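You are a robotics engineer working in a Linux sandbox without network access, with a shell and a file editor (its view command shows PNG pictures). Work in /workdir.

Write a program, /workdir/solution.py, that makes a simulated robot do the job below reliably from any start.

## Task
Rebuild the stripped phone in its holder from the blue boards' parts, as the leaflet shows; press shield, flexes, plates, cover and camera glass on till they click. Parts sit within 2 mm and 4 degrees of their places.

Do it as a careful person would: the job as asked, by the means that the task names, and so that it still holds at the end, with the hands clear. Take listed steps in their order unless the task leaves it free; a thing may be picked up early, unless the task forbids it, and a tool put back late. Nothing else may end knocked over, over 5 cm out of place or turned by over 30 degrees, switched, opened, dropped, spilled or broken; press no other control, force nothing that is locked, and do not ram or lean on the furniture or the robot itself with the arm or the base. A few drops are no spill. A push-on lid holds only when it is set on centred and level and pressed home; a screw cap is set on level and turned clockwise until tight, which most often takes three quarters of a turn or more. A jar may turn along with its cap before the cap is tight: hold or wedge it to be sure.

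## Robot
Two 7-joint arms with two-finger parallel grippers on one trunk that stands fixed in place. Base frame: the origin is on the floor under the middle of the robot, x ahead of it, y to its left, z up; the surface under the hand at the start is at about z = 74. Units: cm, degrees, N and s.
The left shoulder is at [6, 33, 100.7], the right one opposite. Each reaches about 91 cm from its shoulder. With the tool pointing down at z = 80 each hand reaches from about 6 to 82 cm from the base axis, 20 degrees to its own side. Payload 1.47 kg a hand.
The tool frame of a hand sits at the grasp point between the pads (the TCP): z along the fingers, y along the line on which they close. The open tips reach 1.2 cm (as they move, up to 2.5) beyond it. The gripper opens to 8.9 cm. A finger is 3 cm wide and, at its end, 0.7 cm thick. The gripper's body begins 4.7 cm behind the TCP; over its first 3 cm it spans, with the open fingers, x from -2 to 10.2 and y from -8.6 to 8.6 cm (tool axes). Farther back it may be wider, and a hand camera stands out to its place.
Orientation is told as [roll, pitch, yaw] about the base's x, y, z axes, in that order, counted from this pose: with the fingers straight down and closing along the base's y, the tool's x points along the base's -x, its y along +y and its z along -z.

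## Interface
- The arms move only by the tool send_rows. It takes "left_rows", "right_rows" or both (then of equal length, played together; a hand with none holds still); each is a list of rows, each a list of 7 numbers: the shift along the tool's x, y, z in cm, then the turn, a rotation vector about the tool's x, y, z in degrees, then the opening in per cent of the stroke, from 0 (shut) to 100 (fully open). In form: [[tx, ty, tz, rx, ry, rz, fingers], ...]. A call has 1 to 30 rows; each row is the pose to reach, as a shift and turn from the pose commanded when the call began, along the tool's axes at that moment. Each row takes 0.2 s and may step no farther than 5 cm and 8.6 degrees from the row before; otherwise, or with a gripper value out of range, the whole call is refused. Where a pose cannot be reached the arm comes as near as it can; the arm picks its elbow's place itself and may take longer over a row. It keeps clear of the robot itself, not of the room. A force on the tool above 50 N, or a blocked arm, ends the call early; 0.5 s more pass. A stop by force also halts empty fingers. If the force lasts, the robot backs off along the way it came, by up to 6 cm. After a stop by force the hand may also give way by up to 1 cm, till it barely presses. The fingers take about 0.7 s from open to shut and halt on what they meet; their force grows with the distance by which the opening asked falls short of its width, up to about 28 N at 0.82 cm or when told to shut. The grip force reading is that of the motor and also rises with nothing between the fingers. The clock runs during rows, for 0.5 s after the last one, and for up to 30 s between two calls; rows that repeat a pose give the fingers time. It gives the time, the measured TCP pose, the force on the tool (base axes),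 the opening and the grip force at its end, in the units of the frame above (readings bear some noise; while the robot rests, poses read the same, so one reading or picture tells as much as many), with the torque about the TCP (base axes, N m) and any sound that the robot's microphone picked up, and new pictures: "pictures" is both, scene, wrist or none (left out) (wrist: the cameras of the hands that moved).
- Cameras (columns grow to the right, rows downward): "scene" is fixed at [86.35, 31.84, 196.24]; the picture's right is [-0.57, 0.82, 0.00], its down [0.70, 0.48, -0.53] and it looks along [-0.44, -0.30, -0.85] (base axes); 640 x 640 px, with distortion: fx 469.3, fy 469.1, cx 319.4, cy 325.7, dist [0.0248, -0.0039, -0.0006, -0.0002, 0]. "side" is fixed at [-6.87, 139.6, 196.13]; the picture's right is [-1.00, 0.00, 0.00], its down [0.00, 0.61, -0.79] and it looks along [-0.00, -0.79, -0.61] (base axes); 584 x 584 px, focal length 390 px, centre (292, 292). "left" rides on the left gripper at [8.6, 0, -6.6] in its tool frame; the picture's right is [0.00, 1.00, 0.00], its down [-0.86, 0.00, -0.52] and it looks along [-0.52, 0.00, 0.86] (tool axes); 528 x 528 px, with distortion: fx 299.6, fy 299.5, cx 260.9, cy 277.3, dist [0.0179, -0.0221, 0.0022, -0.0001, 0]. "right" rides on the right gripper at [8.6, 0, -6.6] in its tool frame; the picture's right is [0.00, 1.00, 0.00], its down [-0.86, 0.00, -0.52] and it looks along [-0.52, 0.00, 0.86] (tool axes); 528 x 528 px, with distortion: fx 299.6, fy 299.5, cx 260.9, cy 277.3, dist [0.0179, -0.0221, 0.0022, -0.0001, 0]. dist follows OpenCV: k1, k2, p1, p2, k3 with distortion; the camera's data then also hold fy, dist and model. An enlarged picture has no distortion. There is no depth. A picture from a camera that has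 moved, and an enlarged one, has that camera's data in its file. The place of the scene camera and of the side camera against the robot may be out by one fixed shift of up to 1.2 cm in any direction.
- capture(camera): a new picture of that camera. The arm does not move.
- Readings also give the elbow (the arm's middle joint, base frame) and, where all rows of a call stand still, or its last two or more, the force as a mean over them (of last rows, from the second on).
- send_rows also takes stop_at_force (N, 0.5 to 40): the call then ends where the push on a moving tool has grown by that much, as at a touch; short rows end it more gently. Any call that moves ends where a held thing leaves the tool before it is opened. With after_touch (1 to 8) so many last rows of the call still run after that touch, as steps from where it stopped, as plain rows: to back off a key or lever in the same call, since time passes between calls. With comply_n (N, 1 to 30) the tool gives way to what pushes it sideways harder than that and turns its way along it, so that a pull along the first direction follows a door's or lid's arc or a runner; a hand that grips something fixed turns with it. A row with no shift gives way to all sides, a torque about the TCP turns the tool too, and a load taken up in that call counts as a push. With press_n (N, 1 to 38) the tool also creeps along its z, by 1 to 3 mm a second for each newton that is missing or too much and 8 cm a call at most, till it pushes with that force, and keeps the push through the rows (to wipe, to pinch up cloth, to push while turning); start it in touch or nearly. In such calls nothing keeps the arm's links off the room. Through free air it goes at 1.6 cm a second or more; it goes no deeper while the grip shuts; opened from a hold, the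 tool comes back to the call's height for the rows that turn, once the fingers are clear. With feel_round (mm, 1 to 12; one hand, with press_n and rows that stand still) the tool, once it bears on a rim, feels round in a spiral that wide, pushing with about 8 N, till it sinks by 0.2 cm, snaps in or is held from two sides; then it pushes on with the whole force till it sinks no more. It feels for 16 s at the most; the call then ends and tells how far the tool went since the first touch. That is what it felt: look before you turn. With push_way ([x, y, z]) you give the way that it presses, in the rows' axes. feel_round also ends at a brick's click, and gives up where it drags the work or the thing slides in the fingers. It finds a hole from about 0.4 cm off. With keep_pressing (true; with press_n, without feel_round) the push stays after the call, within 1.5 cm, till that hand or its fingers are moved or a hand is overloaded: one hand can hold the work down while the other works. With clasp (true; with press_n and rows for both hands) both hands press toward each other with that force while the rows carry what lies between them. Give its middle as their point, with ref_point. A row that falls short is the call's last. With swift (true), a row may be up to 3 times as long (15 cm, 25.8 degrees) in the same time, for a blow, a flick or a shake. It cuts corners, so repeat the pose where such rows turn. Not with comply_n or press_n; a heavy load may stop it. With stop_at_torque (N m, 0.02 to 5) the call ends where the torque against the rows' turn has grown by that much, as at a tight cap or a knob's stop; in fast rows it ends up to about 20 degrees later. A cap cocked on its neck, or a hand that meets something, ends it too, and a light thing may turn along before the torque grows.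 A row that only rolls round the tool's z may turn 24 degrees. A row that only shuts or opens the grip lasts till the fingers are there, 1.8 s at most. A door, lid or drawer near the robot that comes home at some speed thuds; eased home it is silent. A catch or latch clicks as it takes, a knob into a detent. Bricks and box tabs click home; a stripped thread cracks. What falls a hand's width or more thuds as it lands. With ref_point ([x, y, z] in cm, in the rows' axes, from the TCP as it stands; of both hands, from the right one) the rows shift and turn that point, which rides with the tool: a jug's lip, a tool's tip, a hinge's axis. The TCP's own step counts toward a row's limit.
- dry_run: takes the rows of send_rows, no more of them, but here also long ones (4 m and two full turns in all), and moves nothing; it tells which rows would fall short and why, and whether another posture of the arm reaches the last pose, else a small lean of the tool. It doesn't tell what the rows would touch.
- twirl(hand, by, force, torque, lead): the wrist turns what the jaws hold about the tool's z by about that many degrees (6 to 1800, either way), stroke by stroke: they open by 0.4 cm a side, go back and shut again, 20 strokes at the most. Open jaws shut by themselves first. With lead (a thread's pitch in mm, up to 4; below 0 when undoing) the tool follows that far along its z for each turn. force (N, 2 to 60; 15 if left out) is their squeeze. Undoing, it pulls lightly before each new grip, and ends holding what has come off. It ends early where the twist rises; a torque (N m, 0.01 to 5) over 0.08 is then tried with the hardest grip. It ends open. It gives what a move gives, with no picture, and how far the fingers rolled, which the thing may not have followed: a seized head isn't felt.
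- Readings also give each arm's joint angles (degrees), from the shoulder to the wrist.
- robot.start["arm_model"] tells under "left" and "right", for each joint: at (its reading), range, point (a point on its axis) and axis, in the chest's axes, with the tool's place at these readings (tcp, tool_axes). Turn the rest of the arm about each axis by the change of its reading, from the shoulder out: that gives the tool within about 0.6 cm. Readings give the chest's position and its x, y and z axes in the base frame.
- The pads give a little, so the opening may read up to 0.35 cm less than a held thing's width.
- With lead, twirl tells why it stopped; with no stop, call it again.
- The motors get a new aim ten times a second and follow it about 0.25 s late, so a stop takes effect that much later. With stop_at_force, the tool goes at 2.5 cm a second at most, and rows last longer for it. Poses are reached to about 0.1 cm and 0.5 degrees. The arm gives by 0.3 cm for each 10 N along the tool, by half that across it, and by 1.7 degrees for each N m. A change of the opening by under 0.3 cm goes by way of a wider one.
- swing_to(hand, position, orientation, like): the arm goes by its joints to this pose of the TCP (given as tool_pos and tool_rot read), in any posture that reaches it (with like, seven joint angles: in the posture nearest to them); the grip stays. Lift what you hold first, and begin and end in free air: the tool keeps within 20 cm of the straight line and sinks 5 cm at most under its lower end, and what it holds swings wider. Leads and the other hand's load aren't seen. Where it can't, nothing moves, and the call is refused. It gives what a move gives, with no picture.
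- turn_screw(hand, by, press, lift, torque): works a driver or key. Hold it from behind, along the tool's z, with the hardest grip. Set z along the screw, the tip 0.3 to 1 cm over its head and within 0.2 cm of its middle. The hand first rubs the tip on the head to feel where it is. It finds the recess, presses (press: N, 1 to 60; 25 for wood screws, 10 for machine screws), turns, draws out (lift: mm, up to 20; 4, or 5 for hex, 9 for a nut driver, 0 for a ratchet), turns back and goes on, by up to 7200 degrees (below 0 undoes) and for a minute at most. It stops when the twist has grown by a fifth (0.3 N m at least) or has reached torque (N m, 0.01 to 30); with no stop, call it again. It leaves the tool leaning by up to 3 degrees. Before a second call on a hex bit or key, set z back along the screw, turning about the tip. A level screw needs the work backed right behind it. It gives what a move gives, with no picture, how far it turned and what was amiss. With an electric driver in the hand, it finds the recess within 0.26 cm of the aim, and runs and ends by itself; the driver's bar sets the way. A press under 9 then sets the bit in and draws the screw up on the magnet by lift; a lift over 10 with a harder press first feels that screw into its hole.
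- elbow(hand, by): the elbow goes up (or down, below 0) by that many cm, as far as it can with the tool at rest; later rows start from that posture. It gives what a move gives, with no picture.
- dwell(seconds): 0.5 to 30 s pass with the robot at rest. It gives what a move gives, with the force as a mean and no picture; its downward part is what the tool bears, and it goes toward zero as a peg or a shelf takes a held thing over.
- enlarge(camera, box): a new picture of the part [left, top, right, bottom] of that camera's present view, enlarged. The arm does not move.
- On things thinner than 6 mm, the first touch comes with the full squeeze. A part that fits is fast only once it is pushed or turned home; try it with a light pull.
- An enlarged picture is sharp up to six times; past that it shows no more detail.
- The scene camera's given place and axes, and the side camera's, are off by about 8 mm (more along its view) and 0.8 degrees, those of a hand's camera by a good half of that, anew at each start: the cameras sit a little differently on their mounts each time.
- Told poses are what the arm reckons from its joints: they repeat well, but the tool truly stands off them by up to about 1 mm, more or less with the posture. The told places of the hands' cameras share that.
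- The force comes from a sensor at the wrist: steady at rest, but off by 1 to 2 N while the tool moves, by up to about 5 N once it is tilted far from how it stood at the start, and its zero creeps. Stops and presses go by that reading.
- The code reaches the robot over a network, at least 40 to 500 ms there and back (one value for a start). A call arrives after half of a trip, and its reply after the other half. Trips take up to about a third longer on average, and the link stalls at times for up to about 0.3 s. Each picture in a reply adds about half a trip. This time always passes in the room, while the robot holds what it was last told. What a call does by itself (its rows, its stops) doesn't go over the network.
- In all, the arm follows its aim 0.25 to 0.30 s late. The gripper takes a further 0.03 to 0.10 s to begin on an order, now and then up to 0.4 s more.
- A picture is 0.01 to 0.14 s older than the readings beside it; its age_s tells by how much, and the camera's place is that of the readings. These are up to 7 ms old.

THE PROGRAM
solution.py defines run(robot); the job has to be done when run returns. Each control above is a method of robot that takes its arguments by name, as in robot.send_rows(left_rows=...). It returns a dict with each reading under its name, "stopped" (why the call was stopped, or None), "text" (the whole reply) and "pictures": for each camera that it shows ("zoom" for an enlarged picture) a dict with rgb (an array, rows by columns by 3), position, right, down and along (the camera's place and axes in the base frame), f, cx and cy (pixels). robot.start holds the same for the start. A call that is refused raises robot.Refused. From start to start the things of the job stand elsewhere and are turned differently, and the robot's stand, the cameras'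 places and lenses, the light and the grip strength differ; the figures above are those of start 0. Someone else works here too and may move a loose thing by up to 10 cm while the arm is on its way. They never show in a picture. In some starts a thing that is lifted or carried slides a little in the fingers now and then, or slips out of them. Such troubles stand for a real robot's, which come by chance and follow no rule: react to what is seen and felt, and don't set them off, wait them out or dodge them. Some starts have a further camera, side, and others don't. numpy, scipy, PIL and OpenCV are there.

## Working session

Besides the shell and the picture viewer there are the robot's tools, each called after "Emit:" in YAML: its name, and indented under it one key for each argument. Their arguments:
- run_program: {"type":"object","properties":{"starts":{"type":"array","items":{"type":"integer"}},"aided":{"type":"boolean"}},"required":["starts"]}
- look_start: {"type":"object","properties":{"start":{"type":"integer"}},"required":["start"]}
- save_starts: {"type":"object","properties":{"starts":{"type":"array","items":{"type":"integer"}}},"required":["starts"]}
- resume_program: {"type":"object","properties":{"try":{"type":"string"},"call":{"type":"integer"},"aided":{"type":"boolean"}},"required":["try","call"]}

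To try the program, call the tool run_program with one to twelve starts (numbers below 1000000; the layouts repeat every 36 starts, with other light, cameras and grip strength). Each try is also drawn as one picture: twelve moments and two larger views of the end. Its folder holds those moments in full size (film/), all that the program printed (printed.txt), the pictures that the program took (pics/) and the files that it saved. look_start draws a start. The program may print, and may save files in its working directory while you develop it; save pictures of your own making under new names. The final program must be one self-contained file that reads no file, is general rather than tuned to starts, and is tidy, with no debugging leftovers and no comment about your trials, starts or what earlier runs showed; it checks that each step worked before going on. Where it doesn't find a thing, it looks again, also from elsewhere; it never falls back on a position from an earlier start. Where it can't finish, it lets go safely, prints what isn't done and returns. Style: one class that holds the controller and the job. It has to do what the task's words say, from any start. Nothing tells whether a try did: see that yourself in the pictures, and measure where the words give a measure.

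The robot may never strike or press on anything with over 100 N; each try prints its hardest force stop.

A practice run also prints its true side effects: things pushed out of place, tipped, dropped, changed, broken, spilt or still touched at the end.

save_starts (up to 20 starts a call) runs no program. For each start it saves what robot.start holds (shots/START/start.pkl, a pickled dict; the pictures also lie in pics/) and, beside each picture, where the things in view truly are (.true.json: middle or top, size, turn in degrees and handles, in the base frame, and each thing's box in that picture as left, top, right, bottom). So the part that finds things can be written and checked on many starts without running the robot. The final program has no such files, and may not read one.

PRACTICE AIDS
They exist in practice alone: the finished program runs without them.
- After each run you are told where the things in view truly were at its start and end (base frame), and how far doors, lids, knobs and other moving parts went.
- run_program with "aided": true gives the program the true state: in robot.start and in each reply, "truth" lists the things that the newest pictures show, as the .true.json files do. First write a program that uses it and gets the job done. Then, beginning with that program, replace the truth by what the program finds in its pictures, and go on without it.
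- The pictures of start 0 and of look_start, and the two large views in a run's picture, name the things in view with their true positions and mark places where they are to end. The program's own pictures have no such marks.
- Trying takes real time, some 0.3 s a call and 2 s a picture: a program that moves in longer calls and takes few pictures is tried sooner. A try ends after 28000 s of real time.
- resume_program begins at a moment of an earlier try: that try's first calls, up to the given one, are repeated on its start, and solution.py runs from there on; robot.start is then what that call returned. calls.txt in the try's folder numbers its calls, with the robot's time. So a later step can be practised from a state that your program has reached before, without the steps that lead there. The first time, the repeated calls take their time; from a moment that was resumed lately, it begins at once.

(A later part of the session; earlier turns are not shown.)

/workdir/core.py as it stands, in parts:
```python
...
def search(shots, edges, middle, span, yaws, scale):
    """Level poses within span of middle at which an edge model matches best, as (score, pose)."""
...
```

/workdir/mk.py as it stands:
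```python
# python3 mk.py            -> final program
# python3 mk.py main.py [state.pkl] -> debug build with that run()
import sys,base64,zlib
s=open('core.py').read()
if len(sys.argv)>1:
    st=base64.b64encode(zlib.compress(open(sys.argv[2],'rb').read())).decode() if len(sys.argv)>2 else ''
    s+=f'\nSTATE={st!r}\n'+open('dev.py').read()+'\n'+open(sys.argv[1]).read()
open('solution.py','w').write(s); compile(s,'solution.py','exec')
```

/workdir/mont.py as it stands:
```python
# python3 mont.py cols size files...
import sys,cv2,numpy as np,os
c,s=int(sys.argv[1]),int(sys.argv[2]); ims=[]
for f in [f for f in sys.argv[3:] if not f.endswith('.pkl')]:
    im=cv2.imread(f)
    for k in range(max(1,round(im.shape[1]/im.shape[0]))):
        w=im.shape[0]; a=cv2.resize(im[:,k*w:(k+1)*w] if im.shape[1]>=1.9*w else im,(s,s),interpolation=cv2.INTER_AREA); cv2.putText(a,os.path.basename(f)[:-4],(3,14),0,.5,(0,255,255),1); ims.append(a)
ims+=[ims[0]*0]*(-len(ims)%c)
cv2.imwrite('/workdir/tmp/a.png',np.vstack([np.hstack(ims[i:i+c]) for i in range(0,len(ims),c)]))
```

Emit:
run_program:
  starts: [3,15,33]

```text
start 3: the program ran to its end; ended at 598 s after 393 calls; force stops 0; side effects: none; picture: runs/019_start3/film.png
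truly, at the start (base frame, cm): green main board middle [66.5, 30.5, 75.5], turned -92.0 degrees; blue dock board middle [55.1, -8.7, 75.5], turned -82.0 degrees; ear speaker middle [59.0, 32.0, 75.5], turned -92.0 degrees; front camera middle [58.9, 27.8, 75.6], turned -92.0 degrees; main camera middle [58.8, 23.6, 75.7], turned -92.0 degrees; wide camera middle [62.6, 23.4, 75.7], turned -92.0 degrees; speaker box middle [55.8, -14.1, 75.6], turned -82.0 degrees; coin motor middle [56.3, -18.4, 75.5], turned -82.0 degrees; headphone jack middle [56.9, -22.4, 75.6], turned -82.0 degrees; slim battery middle [61.2, -9.3, 75.5], turned -82.0 degrees; charging coil middle [61.8, -19.5, 75.4], turned -82.0 degrees; chip shield middle [67.1, 24.5, 75.3], turned -92.0 degrees; long flex middle [67.0, -9.7, 75.2], turned -82.0 degrees; battery flex middle [66.9, -19.4, 75.2], turned -82.0 degrees; board cover plate middle [73.4, 29.5, 75.4], turned -92.0 degrees; dock cover plate middle [74.3, 23.7, 75.4], turned -92.0 degrees
truly, at the end (base frame, cm): green main board middle [68.7, 12.4, 75.8], turned -90.0 degrees; blue dock board middle [69.5, 3.3, 75.9], turned -90.0 degrees; ear speaker middle [69.3, 14.5, 75.9], turned -90.0 degrees; main camera middle [71.4, 14.3, 76.0], turned -90.0 degrees; wide camera middle [71.4, 12.8, 76.0], turned -90.0 degrees; speaker box middle [67.5, 3.3, 75.9], turned -90.0 degrees; slim battery middle [69.1, 7.7, 75.9], turned -90.0 degrees; charging coil middle [68.1, 6.6, 76.2], turned -90.0 degrees; chip shield middle [68.7, 12.9, 76.0], turned -95.0 degrees; long flex middle [69.8, 7.7, 76.0], turned -90.0 degrees; board cover plate middle [68.7, 13.0, 76.4], turned -90.0 degrees; dock cover plate middle [69.5, 3.2, 76.4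], turned -90.0 degrees; purple back cover middle [69.5, 8.5, 76.1], turned -90.0 degrees; camera glass middle [71.4, 13.5, 76.7], turned -90.0 degrees; fingerprint reader middle [59.2, 42.3, 75.5], turned -90.0 degrees; stop sleeve middle [63.5, 40.1, 75.3], turned -90.0 degrees
ilt [0.  0.2] gap 3.29 5.7N F [0.1, 0.4, -0.3]  hardest press of base, trunk or arm so far: 57 N stops so far: 1
GRIP camera glass [-0.015  0.015  0.084]
#380 t578.2 l tip [71.543 13.632 77.082] yaw -89.9 tilt [0.1 0.4] gap 3.29 5.2N F [-0.1, 0.2, -0.3]  hardest press of base, trunk or arm so far: 57 N stops so far: 1
#381 t579.3 l tip [71.533 13.632 77.082] yaw -89.9 tilt [0.1 0.4] gap 3.29 5.2N F [0.0, 0.2, -0.1]  hardest press of base, trunk or arm so far: 57 N stops so far: 1
  fit f101_camera_glass q=0.84 d=[-0.026  0.009  0.     0.    -0.    -0.046] at [71.527 13.644 77.098] -90.07
  fit f102_camera_glass q=0.96 d=[ 0.062 -0.067  0.002 -0.006 -0.034 -0.083] at [69.456  8.512 75.619] -89.97
TARGET [71.413 13.56  76.559]
#384 t581.7 l tip [71.458 13.603 76.653] yaw -89.8 tilt [0.2 0.4] gap 3.29 5.5N F [-0.1, -0.1, 1.8]  hardest press of base, trunk or arm so far: 57 N stops so far: 1
#385 t584.0 l tip [71.31  13.625 77.998] yaw -89.8 tilt [-0.2  0.1] gap 5.14 0.2N F [-0.1, 0.5, -0.2]  heard: snap hardest press of base, trunk or arm so far: 57 N stops so far: 1
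  fit f103_camera_glass q=0.95 d=[ 0.069 -0.047 -0.023 -0.007  0.055  0.038] at [69.476  8.505 75.595] -89.85
  fit f104_camera_glass q=0.71 d=[ 0.067  0.006  0.    -0.    -0.    -0.361] at [71.423 13.5   76.37 ] -90.31
RESULT camera glass [ 0.067  0.006 -0.361]
#388 t586.5 l tip [71.433 13.542 77.694] yaw -90.1 tilt [-0.2  0.1] gap 0.0 16.8N F [-0.3, 0.3, -0.3]  hardest press of base, trunk or arm so far: 57 N stops so far: 1
#389 t587.5 l tip [71.433 13.542 77.694] yaw -90.1 tilt [-0.2  0.1] gap 0.0 16.5N F [-0.3, 0.2, -0.3]  hardest press of base, trunk or arm so far: 57 N stops so far: 1
#390 t590.1 l tip [71.433 13.562 76.784] yaw -90.1 tilt [-0.2  0.1] gap 0.0 14.7N F [0.0, 0.3, 0.2] stopped in row 9 (left hand): the force on the tool changed by as much as w hardest press of base, trunk or arm so far: 57 N stops so far: 1
HEIGHT camera glass 0.061
#391 t592.9 l tip [71.482 13.546 76.721] yaw -90.1 tilt [ 0.4 -0.1] gap 0.0 14.5N F [-1.8, 0.7, 8.1]  hardest press of base, trunk or arm so far: 57 N stops so far: 1
#392 t594.5 l tip [71.223 13.497 78.034] yaw -90.3 tilt [-0.2 -0. ] gap 0.0 16.8N F [-0.3, 0.3, -0.2]  hardest press of base, trunk or arm so far: 57 N stops so far: 1
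#393 t597.6 l tip [52.094 30.02  90.039] yaw -90.0 tilt [-13.7   0. ] gap 0.0 16.9N F [-0.2, 0.4, -0.4]  hardest press of base, trunk or arm so far: 57 N stops so far: 1
The phone is rebuilt.
== end: state 393 t=597.6

start 15: the program ran to its end; ended at 446 s after 367 calls; force stops 0; side effects: none; picture: runs/019_start15/film.png
truly, at the start (base frame, cm): green main board middle [65.5, 24.5, 75.5], turned -85.0 degrees; blue dock board middle [57.5, -11.2, 75.5], turned -117.0 degrees; ear speaker middle [57.9, 25.0, 75.5], turned -85.0 degrees; front camera middle [58.3, 20.8, 75.6], turned -85.0 degrees; main camera middle [58.7, 16.6, 75.7], turned -85.0 degrees; wide camera middle [62.5, 17.0, 75.7], turned -85.0 degrees; speaker box middle [55.1, -16.0, 75.6], turned -117.0 degrees; coin motor middle [53.1, -19.9, 75.5], turned -117.0 degrees; headphone jack middle [51.3, -23.5, 75.6], turned -117.0 degrees; slim battery middle [62.2, -15.1, 75.5], turned -117.0 degrees; charging coil middle [57.0, -23.9, 75.4], turned -117.0 degrees; chip shield middle [66.8, 18.6, 75.3], turned -85.0 degrees; long flex middle [66.8, -18.8, 75.2], turned -117.0 degrees; battery flex middle [61.2, -26.7, 75.2], turned -117.0 degrees; board cover plate middle [72.5, 24.3, 75.4], turned -85.0 degrees; dock cover plate middle [74.0, 18.6, 75.4], turned -85.0 degrees
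truly, at the end (base frame, cm): green main board middle [73.7, 7.3, 75.8], turned -90.0 degrees; blue dock board middle [74.5, -1.8, 75.9], turned -91.0 degrees; ear speaker middle [74.3, 9.4, 75.9], turned -90.0 degrees; front camera middle [72.4, 9.4, 75.9], turned -90.0 degrees; main camera middle [76.4, 9.2, 76.0], turned -90.0 degrees; wide camera middle [76.4, 7.7, 76.0], turned -90.0 degrees; slim battery middle [74.1, 2.7, 75.9], turned -90.0 degrees; charging coil middle [73.2, 1.7, 76.2], turned -91.0 degrees; chip shield middle [73.7, 7.8, 76.0], turned -90.0 degrees; long flex middle [74.8, 2.7, 76.0], turned -89.0 degrees; board cover plate middle [73.7, 7.9, 76.4], turned -90.0 degrees; dock cover plate middle [74.5, -1.8, 76.4], turned -90.0 degrees; purple back cover middle [74.5, 3.5, 76.1], turned -90.0 degrees; camera glass middle [76.4, 8.5, 76.7], turned -90.0 degrees; fingerprint reader middle [64.2, 37.3, 75.5], turned -90.0 degrees; large blue parts board middle [64.8, -22.3, 75.0], turned -117.0 degrees
 snap
#347 t419.7 r tip [74.172  3.271 77.716] yaw -90.1 tilt [ 0.  -0.1] gap 0.0 22.8N F [-0.6, -0.2, -0.5] 
== camera glass: state 347 t=419.7
#348 t422.6 r tip [ 51.879 -29.893  89.889] yaw -90.0 tilt [-13.6   0.3] gap 0.0 23.2N F [-0.2, 0.2, -0.3] 
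#349 t425.1 l tip [80.267 23.047 76.964] yaw -84.9 tilt [0.1 0.2] gap 3.99 0.1N F [1.0, -0.5, 0.5] 
#350 t425.9 l tip [80.211 22.981 76.945] yaw -84.9 tilt [0.2 0.3] gap 3.99 0.0N F [0.7, -0.5, 0.1] 
  fit f096_camera_glass q=0.91 d=[ 0.091 -0.075  0.     0.     0.     0.018] at [80.191 22.836 75.293] -84.82
#352 t428.2 l tip [80.19  22.782 75.377] yaw -84.9 tilt [-0.3  0.1] gap 3.29 7.2N F [0.9, -0.4, 0.0] 
#353 t429.4 l tip [80.21  22.862 77.177] yaw -84.9 tilt [-0.3  0.1] gap 3.29 7.1N F [0.5, -0.4, -0.1] 
GRIP camera glass [ 0.054 -0.005  0.084]
#354 t431.1 l tip [76.428  8.432 77.116] yaw -90.4 tilt [-0.4 -0.1] gap 3.29 6.4N F [0.9, -0.5, -0.1] 
#355 t431.9 l tip [76.428  8.452 77.106] yaw -90.4 tilt [-0.4 -0.1] gap 3.29 7.7N F [1.0, -0.4, -0.2] 
  fit f097_camera_glass q=0.82 d=[0.039 0.01  0.    0.    0.    0.13 ] at [76.444  8.467 77.122] -90.13
  fit f098_camera_glass q=0.82 d=[ 0.004 -0.013  0.035  0.014  0.011  0.085] at [74.498  3.522 75.606] -89.92
TARGET [76.442  8.485 76.647]
#358 t433.3 l tip [76.438  8.442 76.666] yaw -90.4 tilt [-0.4 -0.1] gap 3.29 6.8N F [0.6, -0.1, 0.1] 
#359 t434.7 l tip [76.275  8.46  78.117] yaw -90.3 tilt [-0.3 -0.1] gap 5.14 0.0N F [0.5, -0.3, 0.0] 
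  fit f099_camera_glass q=0.95 d=[ 0.018 -0.     0.048 -0.019  0.023  0.147] at [74.511  3.508 75.619] -89.86
  fit f100_camera_glass q=0.92 d=[ 0.043 -0.054  0.     0.     0.     0.083] at [76.411  8.445 76.434] -90.14
RESULT camera glass [ 0.043 -0.054  0.083]
#362 t436.3 l tip [76.398  8.407 77.865] yaw -90.3 tilt [-0.1 -0. ] gap 0.0 22.4N F [1.0, -0.3, 0.1] 
#363 t437.1 l tip [76.398  8.417 77.875] yaw -90.3 tilt [-0.1 -0. ] gap 0.0 23.3N F [0.9, -0.4, 0.1] 
#364 t439.3 l tip [76.428  8.447 76.895] yaw -90.3 tilt [-0.1 -0. ] gap 0.0 22.8N F [0.9, 0.1, 0.1] stopped in row 8 (left hand): the force on the tool changed by as much as w heard: snap
HEIGHT camera glass 0.055
#365 t441.9 l tip [76.542  8.42  76.821] yaw -90.2 tilt [ 0.4 -0.1] gap 0.0 22.1N F [-0.8, 0.6, 7.7] 
#366 t443.2 l tip [76.408  8.467 78.055] yaw -90.3 tilt [-0.1 -0. ] gap 0.0 23.1N F [0.8, -0.5, 0.0] 
#367 t446.4 l tip [51.964 29.888 90.099] yaw -89.8 tilt [-13.9   0.2] gap 0.0 22.5N F [0.6, -0.5, 0.0] 
The phone is rebuilt.
== end: state 367 t=446.4

start 33: the program ran to its end; ended at 461 s after 359 calls; force stops 0; side effects: none; picture: runs/019_start33/film.png
truly, at the start (base frame, cm): green main board middle [65.7, 31.2, 75.5], turned -86.0 degrees; blue dock board middle [57.4, -11.0, 75.5], turned -97.0 degrees; ear speaker middle [58.2, 31.8, 75.5], turned -86.0 degrees; front camera middle [58.5, 27.7, 75.6], turned -86.0 degrees; main camera middle [58.8, 23.5, 75.7], turned -86.0 degrees; wide camera middle [62.7, 23.8, 75.7], turned -86.0 degrees; speaker box middle [56.8, -16.3, 75.6], turned -97.0 degrees; coin motor middle [56.3, -20.7, 75.5], turned -97.0 degrees; headphone jack middle [55.8, -24.7, 75.6], turned -97.0 degrees; slim battery middle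 [63.2, -13.1, 75.5], turned -97.0 degrees; charging coil middle [61.3, -23.1, 75.4], turned -97.0 degrees; chip shield middle [67.0, 25.3, 75.3], turned -86.0 degrees; long flex middle [68.7, -14.9, 75.2], turned -97.0 degrees; battery flex middle [66.2, -24.3, 75.2], turned -97.0 degrees; board cover plate middle [72.8, 30.9, 75.4], turned -86.0 degrees; dock cover plate middle [74.2, 25.2, 75.4], turned -86.0 degrees
truly, at the end (base frame, cm): green main board middle [68.7, 12.4, 75.8], turned -90.0 degrees; blue dock board middle [69.5, 3.3, 75.9], turned -91.0 degrees; ear speaker middle [69.3, 14.5, 75.9], turned -90.0 degrees; main camera middle [71.4, 14.3, 76.0], turned -90.0 degrees; wide camera middle [71.4, 12.8, 76.0], turned -90.0 degrees; slim battery middle [69.1, 7.7, 75.9], turned -90.0 degrees; chip shield middle [68.7, 12.9, 76.0], turned -89.0 degrees; long flex middle [69.8, 7.7, 76.0], turned -90.0 degrees; board cover plate middle [68.7, 13.0, 76.4], turned -89.0 degrees; dock cover plate middle [69.5, 3.2, 76.4], turned -90.0 degrees; purple back cover middle [69.5, 8.5, 76.1], turned -90.0 degrees; camera glass middle [71.4, 13.5, 76.7], turned -90.0 degrees; fingerprint reader middle [59.2, 42.3, 75.5], turned -90.0 degrees; stop sleeve middle [63.5, 40.1, 75.3], turned -90.0 degrees; earpiece middle [59.2, 47.3, 75.5], turned -90.0 degrees; thumb nut middle [68.2, 39.5, 75.2], turned -90.0 degrees
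snap
#339 t432.6 r tip [69.173  8.352 77.904] yaw -89.9 tilt [-0.2  0.2] gap 0.0 20.1N F [0.1, 0.1, 0.3] 
== camera glass: state 339 t=432.6
#340 t436.0 r tip [ 51.944 -29.859  90.199] yaw -90.1 tilt [-13.9  -0.2] gap 0.0 20.3N F [0.0, 0.6, 0.6] 
#341 t439.3 l tip [80.443 29.244 77.048] yaw -85.9 tilt [ 0.4 -0.1] gap 4.0 0.1N F [-0.5, -0.4, 0.8] 
#342 t440.1 l tip [80.328 29.335 76.993] yaw -85.9 tilt [-0.1  0. ] gap 4.0 0.2N F [-0.5, -0.4, 0.9] 
  fit f094_camera_glass q=0.96 d=[0.125 0.015 0.    0.    0.    0.088] at [80.409 29.221 75.291] -85.79
#344 t442.5 l tip [80.446 29.27  75.41 ] yaw -85.8 tilt [0. 0.] gap 3.28 9.9N F [-0.5, -0.1, 0.6] 
#345 t443.7 l tip [80.426 29.23  77.23 ] yaw -85.8 tilt [0. 0.] gap 3.28 9.4N F [-0.6, -0.4, 0.7] 
GRIP camera glass [-0.046  0.041  0.119]
#346 t445.8 l tip [71.454 13.534 77.217] yaw -89.9 tilt [-0.3  0.1] gap 3.28 9.8N F [-0.9, -0.6, 0.3] 
#347 t446.7 l tip [71.484 13.53  77.247] yaw -90.0 tilt [-0.3  0. ] gap 3.28 9.2N F [-0.7, -0.4, 0.5] 
  fit f095_camera_glass q=0.83 d=[-0.057 -0.008  0.    -0.     0.     0.057] at [71.434 13.541 77.228] -89.93
  fit f096_camera_glass q=0.95 d=[-0.008 -0.043  0.032 -0.017 -0.015 -0.028] at [69.445  8.497 75.673] -89.99
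TARGET [71.428 13.435 76.65 ]
#350 t448.1 l tip [71.424 13.46  76.717] yaw -90.0 tilt [-0.3  0. ] gap 3.28 9.3N F [-0.4, -0.8, 0.7] 
#351 t449.5 l tip [71.298 13.511 78.164] yaw -89.9 tilt [-0.3 -0. ] gap 5.12 0.0N F [-0.2, -0.4, 0.8] 
  fit f097_camera_glass q=0.95 d=[ 0.029 -0.055 -0.021 -0.035  0.054  0.099] at [69.432  8.459 75.62 ] -89.86
  fit f098_camera_glass q=0.85 d=[-0.057 -0.05   0.    -0.    -0.     0.317] at [71.306 13.468 76.437] -89.67
RESULT camera glass [-0.057 -0.05   0.317]
#354 t451.1 l tip [71.258 13.476 77.803] yaw -89.5 tilt [-0.3  0. ] gap 0.0 18.0N F [-0.3, -0.8, 0.7] 
#355 t451.9 l tip [71.258 13.486 77.813] yaw -89.5 tilt [-0.3  0. ] gap 0.0 18.0N F [-0.5, -0.7, 0.5] 
#356 t454.3 l tip [71.293 13.48  76.852] yaw -89.4 tilt [-0.4  0.1] gap 0.0 18.1N F [-0.3, -0.1, 0.9] stopped in row 9 (left hand): the force on the tool changed by as much as w heard: snap
HEIGHT camera glass 0.069
#357 t456.9 l tip [71.402 13.46  76.769] yaw -89.4 tilt [ 0.2 -0.1] gap 0.0 19.0N F [-2.4, -0.4, 9.0] 
#358 t458.4 l tip [71.248 13.516 78.143] yaw -89.5 tilt [-0.3  0. ] gap 0.0 17.7N F [-0.4, -0.2, 0.6] 
#359 t460.6 l tip [51.974 29.964 89.839] yaw -90.0 tilt [-13.7   0.1] gap 0.0 17.9N F [-0.2, -0.6, 0.6] 
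The phone is rebuilt.
== end: state 359 t=460.6
```

```bash
cd /workdir && cat > sm.py <<'E'
import sys,re
for d in sys.argv[1:]:
    print('#####',d); line=''
    for l in open(d+'/printed.txt'):
        l=l.rstrip()
        if l.startswith('=='): print(line); line=l[3:].split(':')[0][:10].ljust(10)+' '+l.split()[-2]
        elif l.startswith('  fit'): line+=' q'+re.search(r'q=(\S+)',l)[1][-3:].replace('.00','1')
        elif l.startswith('RESULT'): line+=' R'+(re.sub(r'\s+',' ',l[l.index('['):]) if '[' in l else 'None')
        elif l.startswith('HEIGHT'): line+=' H'+l.split()[-1]
        elif l.startswith('GRIP') and 'None' in l: line+=' NOGRIP'
        elif l.startswith('#'):
            if 'snap' in l: line+=' SNAP'
            for k in ('thud','left the tool','out of reach','blocked','crack'):
                if k in l: line+=' !'+k+l.split()[0]
            if 'stopped' in l and 'changed by' not in l: line+=' !STOP'+l.split()[0]
        elif not l.startswith(('GRIP','TARGET')): line+=' <'+l[:50]+'>'
    print(line)
E
python3 sm.py runs/019_start*; grep -n -B6 -A6 -m1 "hardest" runs/019_start3/printed.txt | cut -c1-330
```

```text
##### runs/019_start15
 q1 q.96 q.99 q.99 q.93 q.99 q.99 q1
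main board 32 q1 q1 q.98 q.95 q.98 R[-0.007 -0.021 0.08 ] H-0.003
dock board 49 q1 q.95 q.98 q.96 q.81 R[-0.024 0.012 -0.086] H0.006
front came 67 q1 q.96 q.98 q.96 q1 R[0.015 0.006 0.149] H0.011
ear speake 85 q1 q.89 q.96 q.98 q.95 R[ 0.022 0.006 -0.418] H0.035
wide camer 102 q1 q1 q.97 q.98 q1 R[ 0.013 -0.009 0.031] H0.031
main camer 119 q1 q.97 q.97 q.95 q1 R[0.016 0.04 0.145] H0.06
coin motor 136 q1 q.94 q.96 q.97 q1 R[0.055 0.019 0.001] H0.111
headphone  154 q1 q.88 q.98 q.91 q.88 R[0.005 0.039 0.038] H0.037
speaker bo 171 q.99 q.98 q.98 q.90 q1 R[0.025 0.031 0.515] H-0.029
battery    188 q.85 q.93 q.99 q.82 q.91 R[0.017 0.004 0.044] H0.009
chip shiel 205 q1 q1 q.95 q.97 q1 R[-0.025 -0.01 0.008] SNAP H0.027
charging c 224 q1 q.98 q.99 q.98 q.64 R[-0.01 -0.158 -0.044] <SLIDE charging coil> H-0.018 q.97 q.59 R[-0.101 -0.128 0.043] H0.01
battery fl 250 q1 q1 q.98 q.97 q1 R[ 0.026 0.04 -0.281] SNAP H-0.021
long flex  268 q1 q.92 q.99 q.96 q.92 R[ 0.084 -0.067 -0.585] H0.006 H0.105 SNAP
dock plate 291 q.91 q.82 q.93 q.96 q.86 R[ 0. -0.02 -0.301] SNAP H0.013
board plat 310 q.99 q.98 q.98 q.96 q.94 R[-0.001 -0.052 0.132] SNAP H0.047
back cover 328 q.96 q.92 q.85 q.75 q.91 R[ 0.009 -0.015 -0.366] H0.108 SNAP
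camera gla 347 q.91 q.82 q.82 q.95 q.92 R[ 0.043 -0.054 0.083] SNAP H0.055 <The phone is rebuilt.>
end        367
##### runs/019_start3
 q.90 q.95 q.97 q.93 q.96 q.98 q.98 q.99
main board 32 q1 q.79 q.99 q.97 q.98 R[ 0.027 -0.011 -0.168] H0.026
dock board 49 q.98 q.97 q.99 q.96 q.94 R[-0.005 0.005 0.435] H0.04
front came 67 q1 q1 q.98 q.94 q1 R[ 0.025 -0.009 -0.062] H0.053
ear speake 85 q.89 q.90 q.97 q.97 q.94 R[0.015 0.007 1.504] H0.019
wide camer 102 q1 q1 q.97 q.97 q.88 R[-0.004 -0.019 4.63 ] H0.02
main camer 119 q1 q.97 q.99 q.97 q.94 R[ 0.001 0.034 -2.118] H0.059
coin motor 136 q1 q1 q.91 q.94 q.97 R[-0.02 0.01 0. ] H0.094
headphone  154 q1 q1 q.92 q.87 q.84 R[0.011 0.008 0.081] H0.049
speaker bo 171 q1 q.96 q.99 q.89 q1 R[0.022 0.018 0.289] H0.021
battery    188 q.95 q.92 q1 q.79 q.87 R[ 0.021 -0.004 0.019] H0.038
chip shiel 205 q1 q.62 q.98 q.98 q1 R[-0.036 -0.01 -4.961] SNAP H0.046
charging c 224 q1 q.87 q.99 q.93 q.67 R[ 0.02 -0.219 0.03 ] <SLIDE charging coil> H0.043 q.88 q.66 R[-0.058 -0.153 0.315] <SLIDE charging coil> H0.032 q.91 q.70 R[-0.113 0.002 0.374] H0.02
battery fl 258 q1 q.94 q.98 q.99 q1 R[ 0.013 -0.046 -0.011] SNAP H0.032
long flex  276 q1 q.99 q.97 q.98 q.58 R[-0.082 -0.002 -0.193] H0.045 H0.124 <SLIDE long flex> H0.094 q.98 q1 R[ 0.028 -0.018 -0.43 ] H0.019 SNAP H0.044
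dock plate 317 !blocked#318 !STOP#318 q.91 q.80 q.98 q1 q.90 R[ 0.067 -0.023 -0.194] SNAP H-0.029
board plat 336 q.95 q.98 q.99 q.98 q.92 R[ 0.008 -0.037 0.22 ] H0.078 SNAP
back cover 354 q.79 q.92 q.93 q.83 q.92 R[-0.055 -0.004 -0.1 ] H0.14 SNAP
camera gla 373 q.94 q.84 q.96 SNAP q.95 q.71 R[ 0.067 0.006 -0.361] H0.061 <The phone is rebuilt.>
end        393
##### runs/019_start33
 q.93 q.95 q.99 q.99 q.94 q.97 q1 q1
main board 32 q.96 q.99 q.98 q.98 q.99 R[ 0.017 0.015 -0.338] H0.004
dock board 49 q1 q.95 q.97 q.98 q.92 R[ 0.028 -0.001 -0.686] H-0.039
front came 67 q1 q.83 q.98 q.96 q1 R[0.035 0.016 0.149] H0.036
ear speake 85 q1 q.98 q.97 q.97 q.94 R[ 0.011 -0.011 -0.177] H0.061
wide camer 102 q1 q.92 q.95 q.92 q1 R[0.001 0.026 0.067] H0.027
main camer 119 q1 q.94 q.96 q.95 q1 R[-0.002 0.034 0.448] H0.017
coin motor 136 q1 q1 q.92 q.95 q1 R[ 0.003 -0.007 0.001] H0.017
headphone  154 q.98 q1 q.97 q.96 q.92 R[-0.008 0.014 -0.506] H0.023
speaker bo 171 q1 q.96 q1 q.91 q1 R[-0.019 0.024 0.311] H-0.002
battery    188 q.94 q.95 q.97 q.89 q.95 R[ 0.026 -0.003 -0.341] H0.016
chip shiel 205 q1 q1 q.98 q.98 q1 R[-0.042 -0.032 1.399] SNAP H0.021
charging c 224 q1 q.69 q1 q.94 q.76 R[ 0.046 -0.031 0.444] H0.044
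battery fl 242 q1 q.94 q.98 q.98 q1 R[-0.022 -0.042 2.435] SNAP H0.105
long flex  260 q1 q.94 q.99 q.97 q.87 R[ 0.079 -0.047 0.131] H0.008 SNAP H0.017
dock plate 283 q.92 q.87 q.97 q.99 q.84 R[ 0.021 -0.008 0.058] H0.081 SNAP
board plat 302 q.99 q.98 q.98 q.96 q.92 R[-0.018 -0.045 0.267] SNAP H0.045
back cover 320 q1 q.92 q.90 q.79 q.98 R[ 0.046 -0.024 -0.119] H0.135 SNAP
camera gla 339 q.96 q.83 q.95 q.95 q.85 R[-0.057 -0.05 0.317] SNAP H0.069 <The phone is rebuilt.>
end        359
397-#314 t465.3 r tip [69.718  3.949 77.165] yaw -90.7 tilt [-0.1  0.1] gap 0.0 17.8N F [0.9, 0.0, 0.4] 
398-#315 t467.7 r tip [69.718  3.908 76.205] yaw -90.8 tilt [-0.1  0.1] gap 0.0 17.3N F [1.0, 0.2, 1.9] stopped in row 8 (right hand): the force on the tool changed by as much as 
399-HEIGHT long flex 0.044
400-#316 t470.5 r tip [69.782  3.948 76.159] yaw -90.7 tilt [0.2 0.4] gap 0.0 14.8N F [-0.7, -0.5, 8.0] 
401-#317 t472.1 r tip [69.648  3.885 77.555] yaw -90.7 tilt [-0.1  0.1] gap 0.0 17.4N F [0.9, 0.4, 0.7] 
402-== dock plate: state 317 t=472.1
403:#318 t475.9 r tip [ 53.355 -26.656  88.909] yaw -89.4 tilt [-13.1  -0.9] gap 0.0 17.2N F [0.9, -0.3, 0.4] stopped in row 9 (right hand): the arm was blocked (forearm on something ou the right forearm leant on something, up to 63 N hardest press of base, trunk or arm so far: 57 N stops so far: 1
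404-#319 t478.7 l tip [74.332 23.477 76.992] yaw -91.9 tilt [0.1 0. ] gap 3.07 0.1N F [-0.1, -0.1, -0.4]  hardest press of base, trunk or arm so far: 57 N stops so far: 1
405-#320 t480.6 l tip [74.202 23.669 76.942] yaw -92.0 tilt [0.1 0.1] gap 3.07 0.1N F [-0.3, 0.4, -0.2]  hardest press of base, trunk or arm so far: 57 N stops so far: 1
406-  fit f085_dock_plate q=0.91 d=[ 0.006 -0.035  0.     0.     0.    -0.096] at [74.205 23.678 75.307] -91.81
407-#322 t483.5 l tip [74.218 23.689 75.253] yaw -91.9 tilt [0.2 0.1] gap 2.41 5.5N F [-0.3, 0.5, -0.2]  hardest press of base, trunk or arm so far: 57 N stops so far: 1
408-#323 t484.9 l tip [74.218 23.699 77.023] yaw -91.9 tilt [0.2 0.1] gap 2.41 5.9N F [-0.6, 0.6, -0.5]  hardest press of base, trunk or arm so far: 57 N stops so far: 1
409-GRIP dock plate [-0.011  0.013 -0.054]
```

```bash
cd /workdir && sed -n 403p runs/019_start3/printed.txt; tail -3 runs/019_start3/calls.txt; ls runs/019_start3/*.jpg | sed -n '29,33p;59,80p' | xargs -n1 basename | tr '\n' ' '; R=runs/019_start3; python3 mont.py 4 480 $R/f033* $R/f060* $R/f063* $R/f064* $R/f065* $R/f068* $R/f070* $R/f072*; sed -n '/== chip/,/== batt/p' $R/printed.txt | cut -c1-150 | head -32
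```

```text
#318 t475.9 r tip [ 53.355 -26.656  88.909] yaw -89.4 tilt [-13.1  -0.9] gap 0.0 17.2N F [0.9, -0.3, 0.4] stopped in row 9 (right hand): the arm was blocked (forearm on something ou the right forearm leant on something, up to 63 N hardest press of base, trunk or arm so far: 57 N stops so far: 1
391 592.9 s send_rows
392 594.5 s send_rows
393 597.6 s send_rows
f029_wide_camera.jpg f030_wide_camera.jpg f031_wide_camera.jpg f032_wide_camera.jpg f033_wide_camera.jpg f059_chip_shield.jpg f060_chip_shield.jpg f061_chip_shield.jpg f062_chip_shield.jpg f063_chip_shield.jpg f064_charging_coil.jpg f065_charging_coil.jpg f066_charging_coil.jpg f067_charging_coil.jpg f068_charging_coil.jpg f069_charging_coil.jpg f070_charging_coil.jpg f071_charging_coil.jpg f072_charging_coil.jpg f073_battery_flex.jpg f074_battery_flex.jpg f075_battery_flex.jpg f076_battery_flex.jpg f077_battery_flex.jpg f078_long_flex.jpg f079_long_flex.jpg f080_long_flex.jpg == chip shield: state 205 t=296.4
#206 t299.9 r tip [ 52.069 -29.976  89.999] yaw -89.7 tilt [-13.6   0.1] gap 0.0 17.2N F [0.7, 0.0, 0.4] 
#207 t301.7 l tip [67.357 24.537 76.933] yaw -91.4 tilt [-0.3  0.3] gap 2.18 0.1N F [-0.4, 0.0, 0.5] 
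#208 t302.8 l tip [67.486 24.537 76.908] yaw -91.8 tilt [ 0.1 -0. ] gap 2.18 0.0N F [-0.6, 0.1, -0.5] 
  fit f059_chip_shield q=1.00 d=[-0.115  0.076  0.     0.     0.    -0.128] at [67.141 24.611 75.307] -91.84
#210 t305.6 l tip [67.463 24.642 75.196] yaw -91.7 tilt [0.  0.1] gap 1.52 6.1N F [-0.3, 0.2, 0.0] 
#211 t307.0 l tip [67.443 24.632 77.036] yaw -91.7 tilt [0.  0.1] gap 1.52 6.5N F [-0.2, 0.3, -0.5] 
GRIP chip shield [-0.042  0.32  -0.111]
#212 t309.4 l tip [69.068 13.026 77.017] yaw -90.1 tilt [0.1 0.1] gap 1.52 6.5N F [-0.3, 0.0, 0.1] 
#213 t311.2 l tip [69.018 12.986 76.997] yaw -90.1 tilt [0.1 0.1] gap 1.48 5.9N F [-0.2, 0.2, 0.1] 
  fit f060_chip_shield q=0.62 d=[-0.187 -0.092  0.    -0.    -0.    -0.22 ] at [68.955 13.132 77.028] -90.39
  fit f061_chip_shield q=0.98 d=[-0.008 -0.028 -0.017 -0.001  0.02  -0.029] at [69.495  8.582 75.6  ] -89.91
TARGET [69.091 12.76  76.066]
#216 t313.8 l tip [69.098 12.769 76.147] yaw -89.5 tilt [0.1 0.1] gap 1.48 6.1N F [-0.1, 0.7, 0.7] 
#217 t316.1 l tip [69.021 12.797 77.414] yaw -90.0 tilt [0.1 0.1] gap 3.33 0.0N F [-0.3, 0.4, -0.3] 
  fit f062_chip_shield q=0.98 d=[-0.037 -0.064 -0.002 -0.001 -0.016 -0.026] at [69.459  8.611 75.615] -89.91
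  fit f063_chip_shield q=1.00 d=[-0.036 -0.01   0.    -0.    -0.    -4.961] at [68.632 12.971 75.885] -95.04
RESULT chip shield [-0.036 -0.01  -4.961]
#220 t318.6 l tip [68.63  13.002 77.004] yaw -95.1 tilt [-0.2  0. ] gap 0.0 16.4N F [-0.4, 0.0, -0.6] 
#221 t319.6 l tip [68.63  12.992 77.004] yaw -95.1 tilt [-0.2  0. ] gap 0.0 15.9N F [-0.4, 0.0, -0.4] 
#222 t322.1 l tip [68.63  13.052 76.064] yaw -95.1 tilt [-0.2  0. ] gap 0.0 15.4N F [-0.2, 0.4, -0.3] stopped in row 8 (left hand): the force on the t
HEIGHT chip shield 0.046
#223 t324.9 l tip [68.703 12.965 75.995] yaw -95.1 tilt [ 0.7 -0.1] gap 0.0 14.6N F [-0.9, 1.1, 8.2] 
#224 t326.5 l tip [68.5   13.018 77.266] yaw -95.1 tilt [0.  0.1] gap 0.0 15.5N F [-0.6, 0.3, -0.5] 
== charging coil: state 224 t=326.5
#225 t329.6 l tip [52.119 30.064 89.939] yaw -90.0 tilt [-13.8   0.1] gap 0.0 16.0N F [-0.4, 0.0, -0.5] 
#226 t333.2 r tip [ 61.878 -19.341  76.907] yaw -82.1 tilt [0.4 0.2] gap 4.11 0.0N F [0.5, 0.0, 0.5] 
#227 t334.5 r tip [ 61.772 -19.416  76.892] yaw -82.6 tilt [ 0.  -0.1] gap 4.11 0.0N F [0.8, 0.0, 0.3] 
  fit f064_charging_coil q=1.00 d=[ 0.168 -0.045  0.     0.     0.     0.014] at [ 61.79  -19.493  75.273] -82.44
#229 t338.1 r tip [ 61.768 -19.521  75.166] yaw -82.6 tilt [ 0.  -0.1] gap 3.4 5.2N F [0.7, 0.1, 0.3] 
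#230 t339.6 r tip [ 61.768 -19.481  76.986] yaw -82.6 tilt [ 0.  -0.1] gap 3.4 4.4N F [0.5, -0.3, 0.1] 
GRIP charging coil [ 0.025 -0.026 -0.107]
```

View /workdir/tmp/a.png

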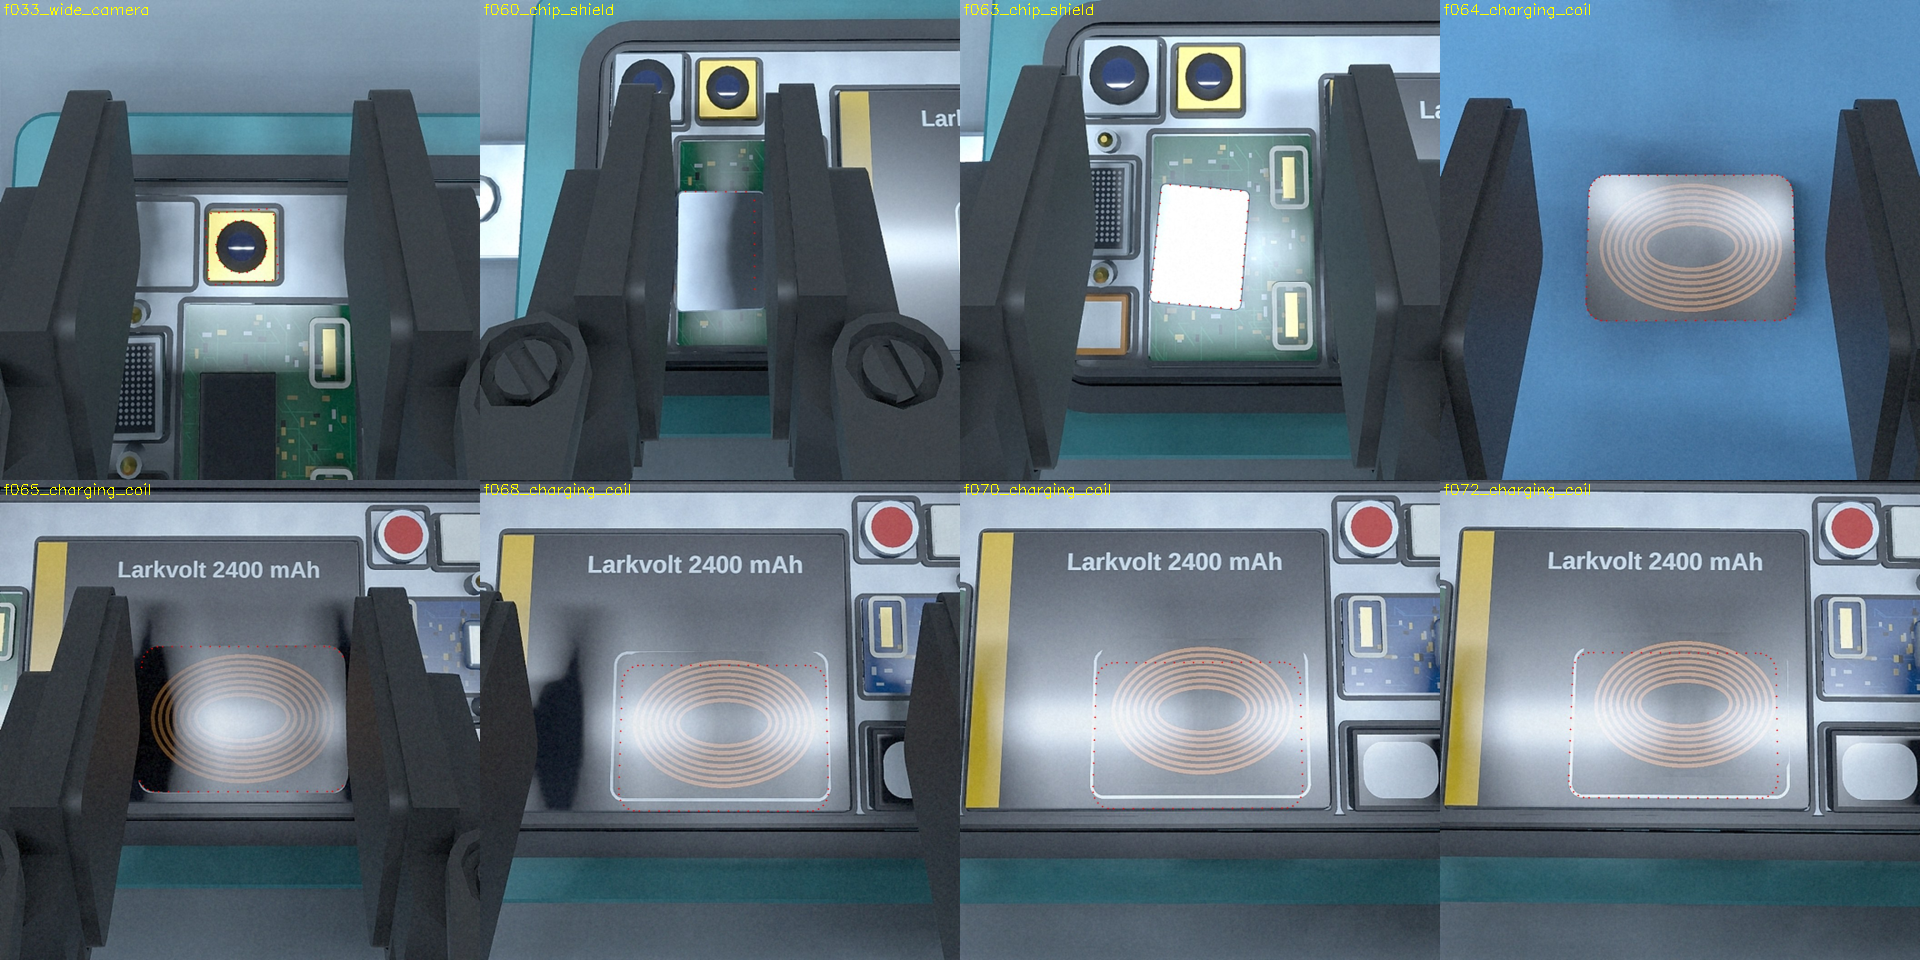

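```bash
cd /workdir && python3 mk.py && R=runs/019_start3; ls $R/film; python3 mont.py 3 640 $R/f078* $R/f079* $R/f082* runs/019_start15/f*_long_flex.jpg | head; ls runs/019_start15/f*_long_flex.jpg; python3 mont.py 3 640 $R/f078* $R/f079* $R/f082* $R/f084* $(ls runs/019_start15/f*_long_flex.jpg | tail -1) $(ls runs/019_start33/f*_long_flex.jpg | tail -1)
```

```text
00_0s.png
01_24s.png
02_62s.png
03_85s.png
04_110s.png
05_138s.png
06_191s.png
07_240s.png
08_302s.png
09_376s.png
10_517s.png
11_598s.png
runs/019_start15/f076_long_flex.jpg
runs/019_start15/f077_long_flex.jpg
runs/019_start15/f078_long_flex.jpg
runs/019_start15/f079_long_flex.jpg
runs/019_start15/f080_long_flex.jpg
```

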